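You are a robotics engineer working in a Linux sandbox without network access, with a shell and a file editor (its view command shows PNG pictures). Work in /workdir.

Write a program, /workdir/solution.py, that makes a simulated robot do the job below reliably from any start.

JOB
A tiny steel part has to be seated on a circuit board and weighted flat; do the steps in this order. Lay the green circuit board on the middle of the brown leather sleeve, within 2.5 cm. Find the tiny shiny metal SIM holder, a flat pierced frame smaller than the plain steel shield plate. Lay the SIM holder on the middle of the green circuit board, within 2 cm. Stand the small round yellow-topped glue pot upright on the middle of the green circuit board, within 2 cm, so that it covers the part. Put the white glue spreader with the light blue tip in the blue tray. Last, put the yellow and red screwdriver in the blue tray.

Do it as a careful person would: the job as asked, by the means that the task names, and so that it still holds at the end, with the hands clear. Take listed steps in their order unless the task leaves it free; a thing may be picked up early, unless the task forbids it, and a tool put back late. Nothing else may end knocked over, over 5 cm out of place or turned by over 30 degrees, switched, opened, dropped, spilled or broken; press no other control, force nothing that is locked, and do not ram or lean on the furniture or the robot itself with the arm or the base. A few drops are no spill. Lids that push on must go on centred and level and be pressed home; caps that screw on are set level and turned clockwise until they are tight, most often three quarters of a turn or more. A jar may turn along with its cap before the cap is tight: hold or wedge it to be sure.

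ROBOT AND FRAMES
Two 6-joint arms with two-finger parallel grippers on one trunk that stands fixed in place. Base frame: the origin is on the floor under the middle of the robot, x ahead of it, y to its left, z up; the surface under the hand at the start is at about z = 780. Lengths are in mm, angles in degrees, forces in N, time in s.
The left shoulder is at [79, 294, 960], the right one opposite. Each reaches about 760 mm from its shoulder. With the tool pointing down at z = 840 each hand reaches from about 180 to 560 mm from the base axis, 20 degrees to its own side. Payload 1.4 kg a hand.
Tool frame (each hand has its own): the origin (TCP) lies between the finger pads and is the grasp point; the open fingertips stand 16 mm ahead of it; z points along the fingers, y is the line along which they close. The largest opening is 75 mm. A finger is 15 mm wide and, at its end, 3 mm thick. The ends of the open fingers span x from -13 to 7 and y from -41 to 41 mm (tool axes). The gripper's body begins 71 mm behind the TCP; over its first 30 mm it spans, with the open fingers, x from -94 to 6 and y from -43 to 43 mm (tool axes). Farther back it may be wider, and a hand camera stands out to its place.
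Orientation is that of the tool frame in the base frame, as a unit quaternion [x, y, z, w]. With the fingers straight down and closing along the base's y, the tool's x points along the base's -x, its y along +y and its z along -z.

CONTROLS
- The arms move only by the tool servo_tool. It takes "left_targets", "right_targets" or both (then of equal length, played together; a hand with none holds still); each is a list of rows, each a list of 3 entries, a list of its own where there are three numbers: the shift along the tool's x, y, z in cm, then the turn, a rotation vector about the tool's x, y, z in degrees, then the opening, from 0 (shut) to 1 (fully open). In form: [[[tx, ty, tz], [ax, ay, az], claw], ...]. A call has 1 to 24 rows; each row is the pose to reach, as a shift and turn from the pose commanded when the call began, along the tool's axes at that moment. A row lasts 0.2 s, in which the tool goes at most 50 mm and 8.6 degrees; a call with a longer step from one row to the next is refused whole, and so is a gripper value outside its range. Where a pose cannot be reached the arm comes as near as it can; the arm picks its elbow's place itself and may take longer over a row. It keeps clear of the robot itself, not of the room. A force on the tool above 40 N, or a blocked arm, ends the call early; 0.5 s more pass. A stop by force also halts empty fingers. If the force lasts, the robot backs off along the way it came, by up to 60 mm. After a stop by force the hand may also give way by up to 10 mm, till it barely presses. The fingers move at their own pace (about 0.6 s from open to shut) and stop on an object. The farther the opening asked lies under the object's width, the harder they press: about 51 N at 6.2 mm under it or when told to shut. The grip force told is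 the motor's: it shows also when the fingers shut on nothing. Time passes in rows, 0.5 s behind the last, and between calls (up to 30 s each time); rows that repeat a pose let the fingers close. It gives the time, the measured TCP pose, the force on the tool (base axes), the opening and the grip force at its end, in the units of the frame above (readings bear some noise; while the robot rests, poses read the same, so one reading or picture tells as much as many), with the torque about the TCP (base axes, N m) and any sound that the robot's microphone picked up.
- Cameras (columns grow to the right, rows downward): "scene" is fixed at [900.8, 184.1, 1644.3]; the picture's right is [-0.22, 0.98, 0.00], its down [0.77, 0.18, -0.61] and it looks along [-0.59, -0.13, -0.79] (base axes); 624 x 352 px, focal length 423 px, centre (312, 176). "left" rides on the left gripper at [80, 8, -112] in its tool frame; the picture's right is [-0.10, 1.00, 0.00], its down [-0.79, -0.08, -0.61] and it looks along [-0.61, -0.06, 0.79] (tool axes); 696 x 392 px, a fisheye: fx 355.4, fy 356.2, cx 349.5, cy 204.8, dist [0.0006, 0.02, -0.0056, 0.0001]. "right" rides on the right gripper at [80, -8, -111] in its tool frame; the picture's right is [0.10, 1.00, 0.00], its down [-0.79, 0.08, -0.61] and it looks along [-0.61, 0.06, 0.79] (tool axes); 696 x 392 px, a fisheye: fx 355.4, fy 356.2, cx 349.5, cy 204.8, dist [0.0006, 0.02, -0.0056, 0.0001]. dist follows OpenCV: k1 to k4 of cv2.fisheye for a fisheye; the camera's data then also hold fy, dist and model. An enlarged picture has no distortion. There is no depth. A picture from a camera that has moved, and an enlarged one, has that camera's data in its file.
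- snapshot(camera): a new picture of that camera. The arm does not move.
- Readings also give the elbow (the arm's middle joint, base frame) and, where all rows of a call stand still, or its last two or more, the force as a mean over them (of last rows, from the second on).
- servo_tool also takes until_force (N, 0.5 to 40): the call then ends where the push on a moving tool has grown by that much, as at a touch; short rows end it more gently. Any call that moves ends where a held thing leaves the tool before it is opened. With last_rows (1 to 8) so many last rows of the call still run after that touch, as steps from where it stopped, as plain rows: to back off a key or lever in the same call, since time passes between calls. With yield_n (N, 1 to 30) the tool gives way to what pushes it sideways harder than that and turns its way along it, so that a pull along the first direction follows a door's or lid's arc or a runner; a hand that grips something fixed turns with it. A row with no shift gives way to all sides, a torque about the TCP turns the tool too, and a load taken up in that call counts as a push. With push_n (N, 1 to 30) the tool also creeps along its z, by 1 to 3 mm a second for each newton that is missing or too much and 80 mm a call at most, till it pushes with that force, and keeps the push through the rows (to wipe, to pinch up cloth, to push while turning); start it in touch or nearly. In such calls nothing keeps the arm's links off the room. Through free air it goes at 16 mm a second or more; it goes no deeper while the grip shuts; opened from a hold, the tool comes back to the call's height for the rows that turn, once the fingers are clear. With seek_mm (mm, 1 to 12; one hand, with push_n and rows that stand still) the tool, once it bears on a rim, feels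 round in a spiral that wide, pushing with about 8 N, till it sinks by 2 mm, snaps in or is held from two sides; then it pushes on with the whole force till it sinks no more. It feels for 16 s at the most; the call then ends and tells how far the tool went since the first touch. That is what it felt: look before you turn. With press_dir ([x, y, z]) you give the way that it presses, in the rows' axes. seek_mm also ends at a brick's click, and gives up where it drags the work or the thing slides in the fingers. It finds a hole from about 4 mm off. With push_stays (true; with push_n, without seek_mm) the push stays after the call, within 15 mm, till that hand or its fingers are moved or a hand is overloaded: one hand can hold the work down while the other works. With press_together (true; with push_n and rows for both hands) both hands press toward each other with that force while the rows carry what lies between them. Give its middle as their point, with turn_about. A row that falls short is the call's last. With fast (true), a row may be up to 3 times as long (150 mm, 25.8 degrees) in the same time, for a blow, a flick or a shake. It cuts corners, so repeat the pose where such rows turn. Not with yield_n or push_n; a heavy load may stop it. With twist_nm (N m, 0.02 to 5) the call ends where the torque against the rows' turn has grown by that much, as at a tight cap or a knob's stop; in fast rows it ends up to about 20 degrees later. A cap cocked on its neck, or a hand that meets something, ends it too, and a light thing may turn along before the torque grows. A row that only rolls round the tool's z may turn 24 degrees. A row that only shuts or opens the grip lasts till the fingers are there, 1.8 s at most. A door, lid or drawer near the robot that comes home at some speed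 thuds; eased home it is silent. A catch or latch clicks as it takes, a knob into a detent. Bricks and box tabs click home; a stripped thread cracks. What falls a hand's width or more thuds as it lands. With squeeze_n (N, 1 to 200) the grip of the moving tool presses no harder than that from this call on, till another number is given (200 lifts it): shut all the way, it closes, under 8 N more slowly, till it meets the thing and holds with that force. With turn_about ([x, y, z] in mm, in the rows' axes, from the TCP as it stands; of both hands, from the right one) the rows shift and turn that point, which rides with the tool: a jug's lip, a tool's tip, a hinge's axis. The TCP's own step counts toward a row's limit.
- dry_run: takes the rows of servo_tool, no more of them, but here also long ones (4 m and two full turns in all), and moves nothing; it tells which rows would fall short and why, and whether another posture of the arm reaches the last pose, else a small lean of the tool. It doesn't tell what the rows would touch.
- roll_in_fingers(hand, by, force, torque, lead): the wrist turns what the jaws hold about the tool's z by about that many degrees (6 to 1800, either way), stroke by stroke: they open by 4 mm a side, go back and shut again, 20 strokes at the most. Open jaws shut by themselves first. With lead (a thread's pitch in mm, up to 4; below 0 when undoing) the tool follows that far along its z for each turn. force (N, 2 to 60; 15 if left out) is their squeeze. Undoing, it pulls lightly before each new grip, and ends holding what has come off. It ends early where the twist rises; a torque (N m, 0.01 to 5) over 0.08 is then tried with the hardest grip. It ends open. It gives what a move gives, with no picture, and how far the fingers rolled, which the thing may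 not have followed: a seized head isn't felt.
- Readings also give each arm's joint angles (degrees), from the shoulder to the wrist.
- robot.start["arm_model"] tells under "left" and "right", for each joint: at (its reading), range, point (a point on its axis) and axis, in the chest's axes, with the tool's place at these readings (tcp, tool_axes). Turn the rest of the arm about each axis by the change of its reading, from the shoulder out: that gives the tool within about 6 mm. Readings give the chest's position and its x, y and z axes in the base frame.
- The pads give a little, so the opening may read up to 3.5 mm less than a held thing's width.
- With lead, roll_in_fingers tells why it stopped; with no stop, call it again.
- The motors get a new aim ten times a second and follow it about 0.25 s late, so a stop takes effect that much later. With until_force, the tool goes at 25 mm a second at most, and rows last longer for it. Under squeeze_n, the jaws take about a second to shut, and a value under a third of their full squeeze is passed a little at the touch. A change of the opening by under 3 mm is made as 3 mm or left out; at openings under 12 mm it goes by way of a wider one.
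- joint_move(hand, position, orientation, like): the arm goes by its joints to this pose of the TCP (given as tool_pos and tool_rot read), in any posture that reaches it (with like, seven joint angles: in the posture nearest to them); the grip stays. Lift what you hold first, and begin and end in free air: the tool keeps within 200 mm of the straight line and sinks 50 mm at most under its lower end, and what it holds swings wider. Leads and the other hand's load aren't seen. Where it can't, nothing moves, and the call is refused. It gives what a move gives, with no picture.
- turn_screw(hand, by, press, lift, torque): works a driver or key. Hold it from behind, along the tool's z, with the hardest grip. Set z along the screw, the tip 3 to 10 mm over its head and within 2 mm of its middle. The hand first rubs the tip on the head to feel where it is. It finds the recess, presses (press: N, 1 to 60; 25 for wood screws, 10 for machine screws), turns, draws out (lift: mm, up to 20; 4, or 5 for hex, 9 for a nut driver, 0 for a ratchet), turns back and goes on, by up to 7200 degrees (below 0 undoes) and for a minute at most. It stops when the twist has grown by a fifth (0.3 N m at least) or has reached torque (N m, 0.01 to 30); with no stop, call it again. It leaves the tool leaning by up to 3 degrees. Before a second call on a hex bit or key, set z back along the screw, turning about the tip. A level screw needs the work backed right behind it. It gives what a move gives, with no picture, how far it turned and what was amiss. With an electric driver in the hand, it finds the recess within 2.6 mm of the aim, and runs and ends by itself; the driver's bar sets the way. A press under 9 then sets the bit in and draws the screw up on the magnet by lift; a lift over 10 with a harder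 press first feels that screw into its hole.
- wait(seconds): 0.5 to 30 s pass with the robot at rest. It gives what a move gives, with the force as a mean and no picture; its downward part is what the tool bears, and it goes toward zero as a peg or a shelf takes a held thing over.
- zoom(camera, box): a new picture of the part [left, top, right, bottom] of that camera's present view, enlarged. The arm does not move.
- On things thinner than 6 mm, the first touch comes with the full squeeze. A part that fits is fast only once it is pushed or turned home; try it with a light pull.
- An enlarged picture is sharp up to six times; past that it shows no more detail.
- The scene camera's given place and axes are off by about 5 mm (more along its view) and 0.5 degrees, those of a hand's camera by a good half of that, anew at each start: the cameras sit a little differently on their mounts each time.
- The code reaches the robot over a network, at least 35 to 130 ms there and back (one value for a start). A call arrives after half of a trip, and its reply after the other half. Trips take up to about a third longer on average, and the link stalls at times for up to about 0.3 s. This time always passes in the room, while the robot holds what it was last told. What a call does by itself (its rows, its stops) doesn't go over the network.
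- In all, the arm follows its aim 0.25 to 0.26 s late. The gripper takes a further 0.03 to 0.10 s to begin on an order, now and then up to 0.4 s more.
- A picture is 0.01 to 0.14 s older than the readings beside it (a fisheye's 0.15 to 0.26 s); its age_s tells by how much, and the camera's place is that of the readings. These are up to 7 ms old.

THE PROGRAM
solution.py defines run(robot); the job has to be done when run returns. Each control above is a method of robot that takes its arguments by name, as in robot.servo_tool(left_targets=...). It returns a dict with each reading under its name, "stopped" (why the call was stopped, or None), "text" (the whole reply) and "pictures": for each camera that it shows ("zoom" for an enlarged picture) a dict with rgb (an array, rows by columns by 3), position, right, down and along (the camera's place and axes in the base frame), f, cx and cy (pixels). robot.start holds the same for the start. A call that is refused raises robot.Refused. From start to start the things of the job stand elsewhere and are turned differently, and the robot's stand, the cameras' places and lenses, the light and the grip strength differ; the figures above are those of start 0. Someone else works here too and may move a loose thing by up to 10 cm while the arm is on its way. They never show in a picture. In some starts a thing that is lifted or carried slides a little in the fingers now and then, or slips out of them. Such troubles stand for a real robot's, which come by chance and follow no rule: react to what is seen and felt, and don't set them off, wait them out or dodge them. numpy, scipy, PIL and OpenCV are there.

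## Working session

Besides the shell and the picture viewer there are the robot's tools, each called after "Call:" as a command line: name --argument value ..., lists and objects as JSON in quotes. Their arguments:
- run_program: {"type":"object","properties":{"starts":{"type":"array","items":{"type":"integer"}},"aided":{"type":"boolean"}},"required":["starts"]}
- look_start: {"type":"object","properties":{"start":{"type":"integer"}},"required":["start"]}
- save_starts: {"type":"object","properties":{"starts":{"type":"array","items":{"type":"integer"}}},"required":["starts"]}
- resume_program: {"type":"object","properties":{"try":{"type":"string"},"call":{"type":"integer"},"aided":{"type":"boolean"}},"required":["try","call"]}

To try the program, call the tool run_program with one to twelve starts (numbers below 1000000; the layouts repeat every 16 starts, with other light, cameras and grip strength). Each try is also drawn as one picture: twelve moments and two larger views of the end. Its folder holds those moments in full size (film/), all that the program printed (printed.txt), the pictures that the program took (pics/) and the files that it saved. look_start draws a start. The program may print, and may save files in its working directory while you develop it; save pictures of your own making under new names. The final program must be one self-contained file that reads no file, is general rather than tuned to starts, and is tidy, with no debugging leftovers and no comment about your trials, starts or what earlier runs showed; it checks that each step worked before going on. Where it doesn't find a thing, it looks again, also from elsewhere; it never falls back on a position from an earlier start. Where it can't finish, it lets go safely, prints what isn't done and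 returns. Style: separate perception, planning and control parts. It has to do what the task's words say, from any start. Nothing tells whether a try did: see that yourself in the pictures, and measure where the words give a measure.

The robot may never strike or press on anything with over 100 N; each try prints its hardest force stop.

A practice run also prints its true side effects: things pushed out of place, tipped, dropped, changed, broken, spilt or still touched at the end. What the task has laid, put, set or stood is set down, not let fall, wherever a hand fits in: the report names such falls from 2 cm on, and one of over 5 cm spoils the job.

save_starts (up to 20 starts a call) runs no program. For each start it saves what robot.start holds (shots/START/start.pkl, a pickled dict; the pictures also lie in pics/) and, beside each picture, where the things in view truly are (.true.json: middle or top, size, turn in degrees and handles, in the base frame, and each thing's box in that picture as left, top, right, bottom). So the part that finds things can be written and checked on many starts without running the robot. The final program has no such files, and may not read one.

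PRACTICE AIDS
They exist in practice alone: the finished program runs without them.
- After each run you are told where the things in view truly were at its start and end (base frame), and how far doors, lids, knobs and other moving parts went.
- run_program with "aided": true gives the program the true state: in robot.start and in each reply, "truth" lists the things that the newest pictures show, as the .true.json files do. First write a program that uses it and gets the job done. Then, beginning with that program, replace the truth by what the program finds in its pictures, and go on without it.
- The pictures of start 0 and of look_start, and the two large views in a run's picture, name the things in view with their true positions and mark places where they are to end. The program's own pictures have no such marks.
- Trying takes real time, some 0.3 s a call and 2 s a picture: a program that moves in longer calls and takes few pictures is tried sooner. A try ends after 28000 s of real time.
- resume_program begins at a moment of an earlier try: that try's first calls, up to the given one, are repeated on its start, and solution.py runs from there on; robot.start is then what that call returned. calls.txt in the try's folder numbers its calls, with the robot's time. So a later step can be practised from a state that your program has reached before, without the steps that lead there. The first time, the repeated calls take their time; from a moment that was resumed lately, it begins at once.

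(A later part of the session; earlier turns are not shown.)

Call:
run_program --starts '[17,23]' --aided true

```text
start 17: the program ran to its end; ended at 493 s after 336 calls; force stops 0; side effects: none; picture: runs/008_start17/film.png
truly, at the start (base frame, mm): green circuit board middle [466.0, 322.0, 781.0], turned 158.0 degrees; brown leather phone sleeve middle [386.0, 213.0, 782.0], turned 18.0 degrees; sim holder middle [367.0, 87.0, 781.0], turned -174.0 degrees; screen glue pot middle [441.0, 401.0, 786.0], turned -42.0 degrees; glue spreader middle [320.0, -48.0, 786.0], turned 60.0 degrees; parts tray top [420.0, -270.0, 783.0], turned 0.0 degrees; yellow and red screwdriver middle [688.0, 7.0, 808.0], turned -75.0 degrees; black circuit board middle [420.0, -200.0, 785.0], turned 5.0 degrees; heating plate dial middle [586.0, 373.0, 811.0], turned to 0.0 degrees (shut 0.0, open 270.0); parts tray middle [420.0, -270.0, 800.0], turned 0.0 degrees; cell tester middle [605.0, 265.0, 794.0], turned -90.0 degrees; cell tester slider middle [623.0, 293.0, 807.0], slid to -0.0 (shut 0.0, open 4.0); spare phone battery middle [420.0, -320.0, 786.0], turned 2.0 degrees; white corner bracket middle [595.0, 63.0, 781.0], turned -90.0 degrees; triple-a cell middle [678.0, 265.0, 789.0], turned -90.0 degrees; heating plate middle [660.0, 435.0, 815.0], turned -90.0 degrees
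truly, at the end (base frame, mm): green circuit board middle [466.0, 322.0, 781.0], turned 158.0 degrees; brown leather phone sleeve middle [386.0, 213.0, 782.0], turned 18.0 degrees; sim holder middle [334.0, 86.0, 781.0], turned -172.0 degrees; screen glue pot middle [441.0, 401.0, 786.0], turned -42.0 degrees; glue spreader middle [320.0, -48.0, 786.0], turned 60.0 degrees; parts tray top [420.0, -270.0, 783.0], turned 0.0 degrees; yellow and red screwdriver middle [688.0, 7.0, 808.0], turned -75.0 degrees; white corner bracket middle [595.0, 63.0, 781.0], turned -90.0 degrees; spare phone battery middle [420.0, -320.0, 786.0], turned 2.0 degrees; remote list key middle [623.0, 2.0, 797.0], slid to -0.0 (shut 0.0, open 1.0); black circuit board middle [420.0, -200.0, 785.0], turned 5.0 degrees; remote number zero key middle [625.0, -14.0, 797.0], slid to -0.0 (shut 0.0, open 1.0); parts tray middle [420.0, -270.0, 800.0], turned 0.0 degrees; remote number seven key middle [634.0, 3.0, 797.0], slid to -0.0 (shut 0.0, open 1.0); phone battery middle [646.0, 126.0, 786.0], turned -125.0 degrees; remote last key middle [627.0, -30.0, 797.0], slid to -0.0 (shut 0.0, open 1.0)
truly, parts that move: heating plate dial turns from 0 (shut) to 270 (open) degrees: 0 at the start, 0 to 0 on the way, 0 at the end; cell tester slider slides from 0 (shut) to 4 (open) mm: -0 at the start, -0 to -0 on the way, -0 at the end; charger start key slides from 0 (shut) to 2 (open) mm: -0 at the start, -0 to -0 on the way, -0 at the end; tweezers upper leg turns from 0 (shut) to 3 (open) degrees: -0 at the start, -0 to -0 on the way, -0 at the end; remote list key slides from 0 (shut) to 1 (open) mm: -0 at the start, -0 to -0 on the way, -0 at the end; remote number zero key slides from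 0 (shut) to 1 (open) mm: -0 at the start, -0 to -0 on the way, -0 at the end; remote number seven key slides from 0 (shut) to 1 (open) mm: -0 at the start, -0 to -0 on the way, -0 at the end; remote last key slides from 0 (shut) to 1 (open) mm: -0 at the start, -0 to -0 on the way, -0 at the end
mount [-5.2  0.6  4.6]
(1, 8, 0, 0) tipz [2.6 2.9] off [1.3 0.4] shut w26.2 f0.4 lift True w0.0 f27.5 carry True w0.0 f27.8 z 781.0 tilt 0 tip 30.5
(3, 8, 0, 0) tipz [3.1 2.6] off [-1.1 -3.6] shut w15.8 f2.7 lift True w15.8 f2.5 carry True w15.8 f2.5 z 809.0 tilt 0 tip 30.6
(5, 8, 0, 0) tipz [2.7 2.6] off [0.1 0.6] shut w15.5 f7.1 lift False w0.0 f3.9
(1, 18, 0, 0) tipz [2.8 2.6] off [-2.  -1.2] shut w33.2 f2.7 lift True w0.0 f13.1 carry True w0.0 f12.4 z 781.0 tilt 0 tip 28.8
(3, 18, 0, 0) tipz [2.7 2.7] off [-1.2 -2.4] shut w33.5 f3.5 lift True w0.0 f10.8 carry True w0.0 f10.9 z 781.0 tilt 0 tip 28.7
(5, 18, 0, 0) tipz [2.7 2.7] off [ 2. -0.] shut w31.0 f4.2 lift True w0.0 f11.6 carry True w0.0 f11.1 z 781.0 tilt 0 tip 28.5
(8, 18, 0, 0) tipz [2.9 3.1] off [ 1.6 -0.9] shut w15.5 f6.9 lift False w0.0 f5.4
(3, 30, 0, 0) tipz [2.8 2.9] off [-2.3 -0.6] shut w32.5 f3.0 lift True w0.0 f23.9 carry True w0.0 f24.0 z 781.0 tilt 0 tip 27.3
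(3, 12, -5, 0) tipz [3.  2.9] off [-4.7 -1.3] shut w33.5 f3.0 lift True w0.0 f10.4 carry True w0.0 f10.2 z 781.0 tilt 0 tip 28.0
(3, 12, 6, 0) tipz [2.9 2.8] off [ 5.7 -0.8] shut w29.8 f3.1 lift True w0.0 f20.4 carry True w0.0 f20.4 z 781.0 tilt 0 tip 28.3
(3, 12, -16, 0) tipz [2.8 3.1] off [-12.9   0. ] shut w27.5 f2.1 lift True w19.5 f6.4 carry True w19.5 f6.3 z 806.0 tilt 0 tip 27.7
(8, 12, -16, 0) tipz [2.7 2.7] off [-18.5  -0.9] shut w19.5 f7.7 lift True w19.5 f6.9 carry True w19.5 f7.2 z 806.0 tilt 1 tip 28.2
(3, 12, 0, 12) tipz [2.8 3.1] off [1.5 3.5] shut w31.0 f3.1 lift True w0.0 f0.1 carry True w0.0 f0.0 z 781.0 tilt 0 tip 28.8
(3, 12, 0, 25) tipz [2.5 2.6] off [-0.4  1.1] shut w33.5 f2.5 lift True w0.0 f6.1 carry True w0.0 f5.9 z 781.0 tilt 0 tip 28.6
(1, 12, 0, 25) tipz [2.7 2.5] off [-0.7 -1.2] shut w29.5 f4.0 lift True w0.0 f38.3 carry True w0.0 f37.6 z 781.0 tilt 0 tip 27.5
(3, 12, 0, -12) tipz [3.1 3.2] off [1.3 0.5] shut w28.8 f2.4 lift True w0.0 f35.4 carry True w0.0 f35.8 z 781.0 tilt 0 tip 28.4

start 23: the program ran to its end; ended at 43 s after 49 calls; force stops 0; side effects: none; picture: runs/008_start23/film.png
truly, at the start (base frame, mm): green circuit board middle [484.0, 428.0, 781.0], turned 52.0 degrees; brown leather phone sleeve middle [351.0, 297.0, 782.0], turned 98.0 degrees; sim holder middle [435.0, 9.0, 781.0], turned -161.0 degrees; screen glue pot middle [348.0, 429.0, 786.0], turned -27.0 degrees; glue spreader middle [349.0, 109.0, 786.0], turned -69.0 degrees; parts tray top [420.0, -220.0, 783.0], turned 0.0 degrees; yellow and red screwdriver middle [688.0, 57.0, 808.0], turned -75.0 degrees; black circuit board middle [420.0, -150.0, 785.0], turned 5.0 degrees; parts tray middle [420.0, -220.0, 800.0],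 turned 0.0 degrees; spare phone battery middle [420.0, -270.0, 786.0], turned 2.0 degrees; mobile phone middle [597.0, -76.0, 784.0], turned 2.0 degrees; white corner bracket middle [595.0, 113.0, 781.0], turned -90.0 degrees; spare phone battery middle [600.0, -194.0, 782.0], turned -88.0 degrees; heating plate dial middle [586.0, 423.0, 811.0], turned to 0.0 degrees (shut 0.0, open 270.0); charger start key middle [573.0, -313.0, 797.0], slid to -0.0 (shut 0.0, open 2.0)
truly, at the end (base frame, mm): green circuit board middle [484.0, 428.0, 781.0], turned 52.0 degrees; brown leather phone sleeve middle [351.0, 297.0, 782.0], turned 98.0 degrees; sim holder middle [516.0, -28.0, 781.0], turned -179.0 degrees; screen glue pot middle [348.0, 429.0, 786.0], turned -27.0 degrees; glue spreader middle [349.0, 109.0, 786.0], turned -69.0 degrees; parts tray top [420.0, -220.0, 783.0], turned 0.0 degrees; yellow and red screwdriver middle [688.0, 57.0, 808.0], turned -75.0 degrees; black circuit board middle [420.0, -150.0, 785.0], turned 5.0 degrees; mobile phone middle [597.0, -76.0, 784.0], turned 2.0 degrees; remote number zero key middle [625.0, 36.0, 797.0], slid to -0.0 (shut 0.0, open 1.0); remote last key middle [627.0, 20.0, 797.0], slid to -0.0 (shut 0.0, open 1.0); remote list key middle [623.0, 52.0, 797.0], slid to -0.0 (shut 0.0, open 1.0); white corner bracket middle [595.0, 113.0, 781.0], turned -90.0 degrees; remote number eight key middle [636.0, 38.0, 797.0], slid to -0.0 (shut 0.0, open 1.0); remote number nine key middle [638.0, 22.0, 797.0], slid to -0.0 (shut 0.0, open 1.0); remote number seven key middle [634.0, 53.0, 797.0], slid to -0.0 (shut 0.0, open 1.0)
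truly, parts that move: heating plate dial turns from 0 (shut) to 270 (open) degrees: 0 at the start, 0 to 0 on the way, 0 at the end; charger start key slides from 0 (shut) to 2 (open) mm: -0 at the start, -0 to -0 on the way, -0 at the end; cell tester slider slides from 0 (shut) to 4 (open) mm: -0 at the start, -0 to -0 on the way, -0 at the end; tweezers upper leg turns from 0 (shut) to 3 (open) degrees: -0 at the start, -0 to -0 on the way, -0 at the end; remote back key slides from 0 (shut) to 1 (open) mm: -0 at the start, -0 to -0 on the way, -0 at the end; remote list key slides from 0 (shut) to 1 (open) mm: -0 at the start, -0 to -0 on the way, -0 at the end; remote number zero key slides from 0 (shut) to 1 (open) mm: -0 at the start, -0 to -0 on the way, -0 at the end; remote number seven key slides from 0 (shut) to 1 (open) mm: -0 at the start, -0 to -0 on the way, -0 at the end
mount [ 3.8  3.7 -3. ]
(1, 8, 0, 0) tipz [26.1 25.9] off [-0.1 -4.2] shut w0.0 f11.3 lift True w0.0 f11.7 carry True w0.0 f11.0 z 781.0 tilt 0 tip 74.4
lost
```

```bash
cd /workdir; ls dev dev/parts runs; wc -l dev/parts/*.py dev/*.py; cat dev/parts/10_geometry.py dev/parts/20_camera.py
```

```text
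dev:
__pycache__
build.sh
evalfind.py
exp_lib.py
kin.py
mont.py
p0.py
parts
rec.py
show.py
sol.py
summ.py
t1.py
t2.py
t3.py
t4.py
t5.py
t6.py

dev/parts:
10_geometry.py
20_camera.py
30_gripper.py
40_things.py
50_model.py

runs:
002_start0
003_start4
004_start10
004_start4
004_start7
005_start10
006_start6
007_start0
008_start17
008_start23
   82 dev/parts/10_geometry.py
  263 dev/parts/20_camera.py
   85 dev/parts/30_gripper.py
  197 dev/parts/40_things.py
   69 dev/parts/50_model.py
   39 dev/evalfind.py
   79 dev/exp_lib.py
   49 dev/kin.py
   12 dev/mont.py
   23 dev/p0.py
   22 dev/rec.py
    9 dev/show.py
  696 dev/sol.py
   19 dev/summ.py
    8 dev/t1.py
   19 dev/t2.py
   17 dev/t3.py
   21 dev/t4.py
   23 dev/t5.py
   33 dev/t6.py
 1765 total
"""Seat a SIM holder on a circuit board under a glue pot, then put two tools in the tray.

Perception turns camera pictures into top views of the bench, finds the things in them and
measures where a hand truly is by matching its camera's view to the table cloth.
Planning chooses hands, grasps and places from the arm model.
Control moves the hands under visual feedback and checks every step.
Lengths are in mm and angles in radians, in the robot's base frame.
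"""
import copy
import itertools
from dataclasses import dataclass, field

import cv2
import numpy as np
from scipy import ndimage
from scipy.optimize import least_squares
from scipy.spatial.transform import Rotation

TABLE_Z = 780.0
UP = np.array([0.0, 0.0, 1.0])
HANDS = ("left", "right")


# ======================================================================================
# Geometry
# ======================================================================================

def turn(vector):
    """Rotation matrix of a rotation vector."""
    return cv2.Rodrigues(np.asarray(vector, float))[0]


def turn_vector(matrix):
    return Rotation.from_matrix(matrix).as_rotvec()


def yaw_turn(angle):
    return turn(UP * angle)


def heading(angle):
    return np.array([np.cos(angle), np.sin(angle), 0.0])


def unit(vector):
    return vector / np.linalg.norm(vector, axis=-1, keepdims=True)


def wrap(angle, period=2 * np.pi):
    return (angle + period / 2) % period - period / 2


def flat_distance(a, b):
    return float(np.hypot(a[0] - b[0], a[1] - b[1]))


class Pose:
    """A rigid frame: origin p and axes R (columns)."""

    def __init__(self, p, R):
        self.p = np.array(p, float)
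        self.R = np.array(R, float)

    def __matmul__(self, other):
        return Pose(self.p + self.R @ other.p, self.R @ other.R)

    def inverse(self):
        return Pose(-self.R.T @ self.p, self.R.T)

    def apply(self, points):
        return np.asarray(points, float) @ self.R.T + self.p

    def shifted(self, shift):
        return Pose(self.p + shift, self.R)

    def gap(self, other):
        """Shift and rotation vector, in base axes, that lead from this pose to the other."""
        return other.p - self.p, turn_vector(other.R @ self.R.T)

    def moved(self, shift, rotation):
        return Pose(self.p + shift, turn(rotation) @ self.R)


# ======================================================================================
# Perception: cameras, top views and the cloth map
# ======================================================================================

CLOTH_COLOUR = np.array([68.0, 97.0, 134.0])


class View:
    """A picture with its camera model (pinhole or fisheye)."""

    def __init__(self, picture):
        self.rgb = picture["rgb"]
        axes = np.array([picture["right"], picture["down"], picture["along"]], float).T
        u, _, vt = np.linalg.svd(axes)
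        self.pose = Pose(picture["position"], u @ vt)
        self.focal = np.array([picture["f"], picture.get("fy", picture["f"])], float)
        self.centre = np.array([picture["cx"], picture["cy"]], float) - 0.5
        self.dist = picture.get("dist")
        self.hidden = None
        self.gains = np.ones(3, np.float32)

    def placed(self, pose):
        view = copy.copy(self)
        view.pose = pose
        return view

    def project(self, points):
        return self.pixels((np.asarray(points, float) - self.pose.p) @ self.pose.R)

    def pixels(self, local):
        """Pixels of points given in the camera's own frame."""
        if self.dist is None:
            return local[..., :2] / np.maximum(local[..., 2:], 1e-3) * self.focal + self.centre
        radius = np.hypot(local[..., 0], local[..., 1]) + 1e-9
        angle = np.arctan2(radius, local[..., 2])
        bent = angle * np.polyval([*self.dist[::-1], 1.0], angle * angle)
        return local[..., :2] * (bent / radius)[..., None] * self.focal + self.centre

    def shows(self, points, margin=0.0):
        pixel = self.project(points)
        size = np.array(self.rgb.shape[1::-1])
        return np.all((pixel > margin - 0.6) & (pixel < size - 0.4 - margin), axis=-1)


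def slide(points, eye, z):
    """The points at height z that lie on the same lines of sight as the given ones."""
    rays = points - eye
    return eye + rays * (z - eye[2]) / rays[..., 2:]


class TopView:
    """Pictures redrawn on a level plane: rows run along x, columns along y."""

    def __init__(self, views, low, high, step, z):
        self.low, self.step, self.z = np.array(low[:2], float), step, z
        self.eye = views[0].pose.p
        self.shape = tuple(int(n) for n in np.ceil((np.array(high[:2]) - self.low) / step))
        self.rgb = np.zeros(self.shape + (3,), np.float32)
        self.valid = np.zeros(self.shape, bool)
        for view in views:
            self._draw(view)

    @classmethod
    def around(cls, views, point, radius, step, z):
        return cls(views, point[:2] - radius, point[:2] + radius, step, z)

    def world(self, cells):
        xy = self.low + np.asarray(cells, float) * self.step
        return np.concatenate([xy, np.full(xy.shape[:-1] + (1,), self.z)], axis=-1)

    def cell(self, points):
        return (np.asarray(points, float)[..., :2] - self.low) / self.step

    def cells(self, stride=1):
        return np.stack(np.mgrid[:self.shape[0]:stride, :self.shape[1]:stride], axis=-1)

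    def sample(self, image, points, fill=0.0):
        return ndimage.map_coordinates(image.astype(np.float32, copy=False),
                                       np.moveaxis(self.cell(points), -1, 0), order=1, cval=fill)

    def _draw(self, view):
        stride = 12
        coarse = self.cells(stride)
        seen = coarse[view.shows(self.world(coarse))]
        if not len(seen):
            return
        low = np.maximum(seen.min(0) - 3 * stride, 0)
        high = np.minimum(seen.max(0) + 3 * stride, self.shape)
        part = np.s_[low[0]:high[0], low[1]:high[1]]
        pixel = view.project(self.world(np.stack(np.mgrid[part], axis=-1))).astype(np.float32)
        size = np.array(view.rgb.shape[1::-1])
        inside = np.all((pixel > -0.6) & (pixel < size - 0.4), axis=-1)
        pixel[~inside] = 0
        if view.hidden is not None:
            inside &= cv2.remap(view.hidden, pixel, None, cv2.INTER_NEAREST) == 0
        middle = self.world(seen.mean(0))
        spans = view.project(middle + np.eye(3)[:2] * self.step) - view.project(middle)
        shrink = np.linalg.svd(spans)[1].min()
        source = view.rgb * view.gains
        if shrink > 1.2:
            source = cv2.GaussianBlur(source, (0, 0), 0.45 * shrink)
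        drawn = cv2.remap(source, pixel, None, cv2.INTER_LINEAR, borderMode=cv2.BORDER_REPLICATE)
        self.rgb[part][inside] = drawn[inside]
        self.valid[part] |= inside


def blur(image, sigma):
    return cv2.GaussianBlur(image.astype(np.float32, copy=False), (0, 0), max(sigma, 0.3))


def disc(radius):
    size = 2 * max(1, int(round(radius))) + 1
    return cv2.getStructuringElement(cv2.MORPH_ELLIPSE, (size, size))


def morph(mask, operation, radius):
    return cv2.morphologyEx(mask.astype(np.uint8), operation, disc(radius)) > 0


def blueness(rgb):
    return (rgb[..., 2] - rgb[..., 0]) / (rgb[..., 2] + rgb[..., 0] + 20.0)


def colour_gains(rgb):
    """Channel gains that undo light and colour cast, judged by the blue cloth in a picture."""
    pixels = rgb.reshape(-1, 3).astype(np.float32)
    blue = blueness(pixels)
    cloth = pixels[blue > max(0.06, 0.45 * np.percentile(blue, 92))]
    if len(cloth) < 0.02 * len(pixels):
        return None
    return (CLOTH_COLOUR / np.median(cloth, axis=0)).astype(np.float32)


def cloth_mask(top):
    """Where a top view shows blue, with the cloth's pale stripes filled in."""
    blue = blueness(blur(top.rgb, 1.0 / top.step))
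    bluish = blue[top.valid & (blue > 0.06)]
    if bluish.size < 50:
        return np.zeros(top.shape, bool)
    mask = top.valid & (blue > 0.4 * np.median(bluish))
    mask = morph(morph(mask, cv2.MORPH_OPEN, 1.5 / top.step), cv2.MORPH_CLOSE, 6.0 / top.step)
    return morph(mask & top.valid, cv2.MORPH_ERODE, 2.0 / top.step)


def cloth_pattern(top):
    """The cloth's pattern free of light and colour cast (zero elsewhere), and its mask."""
    mask = cloth_mask(top)
    weight = mask.astype(np.float32)[..., None]

    def smooth(image, millimetres):
        sigma = millimetres / top.step
        return blur(image * weight, sigma) / (blur(weight, sigma)[..., None] + 1e-4)

    level = np.log(top.rgb[..., [0, 2]] + 12.0)
    detail = smooth(level, 0.8) - smooth(level, 7.0)
    spread = np.sqrt(smooth(detail * detail, 9.0) + 0.04 ** 2)
    return (detail / spread * weight).astype(np.float32), mask


class ClothMap:
    """The cloth as the scene camera sees it; hand cameras are located against it."""

    LOW, HIGH = (140.0, -640.0), (900.0, 700.0)
    ROUNDS = ((2.0, 56, 52, 5.0), (2.0, 44, 12, 2.5), (1.0, 32, 4, 1.0), (1.0, 26, 3, 0.7))

    def __init__(self, views):
        self.layers = {}
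        for step in (1.0, 2.0):
            top = TopView(views, self.LOW, self.HIGH, step, TABLE_Z)
            self.layers[step] = (top, *cloth_pattern(top))

    def locate(self, view, guess, rough=True):
        """The camera's true pose, or None. Unless rough, the guess must be good to 10 mm."""
        pose, share, count = guess, 0.0, 0
        for step, patch, search, tolerance in self.ROUNDS[0 if rough else 1:]:
            seen, true = self._matches(view.placed(pose), step, patch, search)
            if len(seen) < 8:
                return None
            pose, agree = self._fit(pose, seen, true, tolerance)
            share, count = agree.mean(), agree.sum()
        self.quality = (share, count)
        shift, rotation = guess.gap(pose)
        plausible = np.linalg.norm(shift) < 60 and np.linalg.norm(rotation) < 0.25
        return pose if plausible and share > 0.55 and count >= 14 else None

    def _matches(self, view, step, patch, search):
        """Pairs of table points: where the view puts a patch of cloth and where the map has it."""
        chart, known, known_mask = self.layers[step]
        radius = np.clip(1.5 * (view.pose.p[2] - TABLE_Z), 150, 300)
        middle = view.pose.p + 0.4 * radius * view.pose.R[:, 2]
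        low = np.clip(np.round(chart.cell(middle - radius)), 0, chart.shape).astype(int)
        high = np.clip(np.round(chart.cell(middle + radius)), 0, chart.shape).astype(int)
        half, reach = int(patch / 2 / step), int(search / step)
        if np.any(high - low < 4 * half):
            return [], []
        top = TopView([view], chart.world(low), chart.world(high), step, TABLE_Z)
        pattern, mask = cloth_pattern(top)
        stride = int(np.clip(np.sqrt(mask.sum() / 260.0), half / 2, 2 * half))
        seen, true = [], []
        for cell in top.cells(stride).reshape(-1, 2):
            corner = cell + low - half - reach
            span = 2 * (half + reach)
            if np.any(cell < half) or np.any(cell + half > top.shape) or np.any(corner < 0) \
                    or np.any(corner + span > chart.shape):
                continue
            own = np.s_[cell[0] - half:cell[0] + half, cell[1] - half:cell[1] + half]
            area = np.s_[corner[0]:corner[0] + span, corner[1]:corner[1] + span]
            if mask[own].mean() < 0.7 or known_mask[area].mean() < 0.4 or pattern[own].std() < 0.45:
                continue
            score = cv2.matchTemplate(known[area], pattern[own], cv2.TM_CCORR_NORMED)
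            peak = refined_peak(score)
            if peak is not None and score.max() > 0.5:
                seen.append(top.world(cell))
                true.append(top.world(cell + peak - reach))
        return np.array(seen), np.array(true)

    @staticmethod
    def _fit(pose, seen, true, tolerance):
        """The camera pose that most pairs agree with."""
        rays = unit(seen - pose.p)
        scale = np.linalg.norm(seen - pose.p, axis=1)
        weight = np.minimum(1.0, 1.3 * np.median(scale) / scale)[:, None]

        def errors(change, pick=slice(None)):
            eye = pose.p + change[:3]
            turned = rays[pick] @ turn(change[3:] / 200.0).T
            hits = eye + turned * (TABLE_Z - eye[2]) / np.minimum(turned[:, 2:], -0.05)
            return ((hits - true[pick]) * weight[pick])[:, :2]

        def improve(change, pick, rounds):
            for _ in range(rounds):
                base = errors(change, pick).ravel()
                slopes = np.stack([errors(change + e, pick).ravel() - base for e in np.eye(6) * 0.1], 1) * 10
                change = change - np.linalg.solve(slopes.T @ slopes + 1e-3 * np.eye(6),
                                                  slopes.T @ base + 1e-3 * change)
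            return change

        def cost(change):
            return np.minimum(np.linalg.norm(errors(change), axis=1), tolerance).sum()

        chance = np.random.default_rng(0)
        trials = [improve(np.zeros(6), chance.choice(len(seen), 4, replace=False), 2)
                  for _ in range(150 if tolerance > 3 else 30)]
        best = min(trials, key=cost)
        for _ in range(3):
            agree = np.linalg.norm(errors(best), axis=1) < tolerance
            if agree.sum() >= 4:
                best = improve(best, agree, 2)
        return pose.moved(best[:3], best[3:] / 200.0), agree


def refined_peak(score):
    """Row and column of a score's maximum, between cells; None if it lies on the border."""
    i, j = np.unravel_index(np.argmax(score), score.shape)
    if not (0 < i < score.shape[0] - 1 and 0 < j < score.shape[1] - 1):
        return None
    s = score[i - 1:i + 2, j - 1:j + 2].astype(float)
    slope = np.array([s[2, 1] - s[0, 1], s[1, 2] - s[1, 0]]) / 2
    mixed = (s[2, 2] + s[0, 0] - s[2, 0] - s[0, 2]) / 4
    bend = np.array([[s[2, 1] + s[0, 1] - 2 * s[1, 1], mixed], [mixed, s[1, 2] + s[1, 0] - 2 * s[1, 1]]])
    return np.array([i, j]) - np.clip(np.linalg.solve(bend - 1e-6 * np.eye(2), slope), -1, 1)
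```

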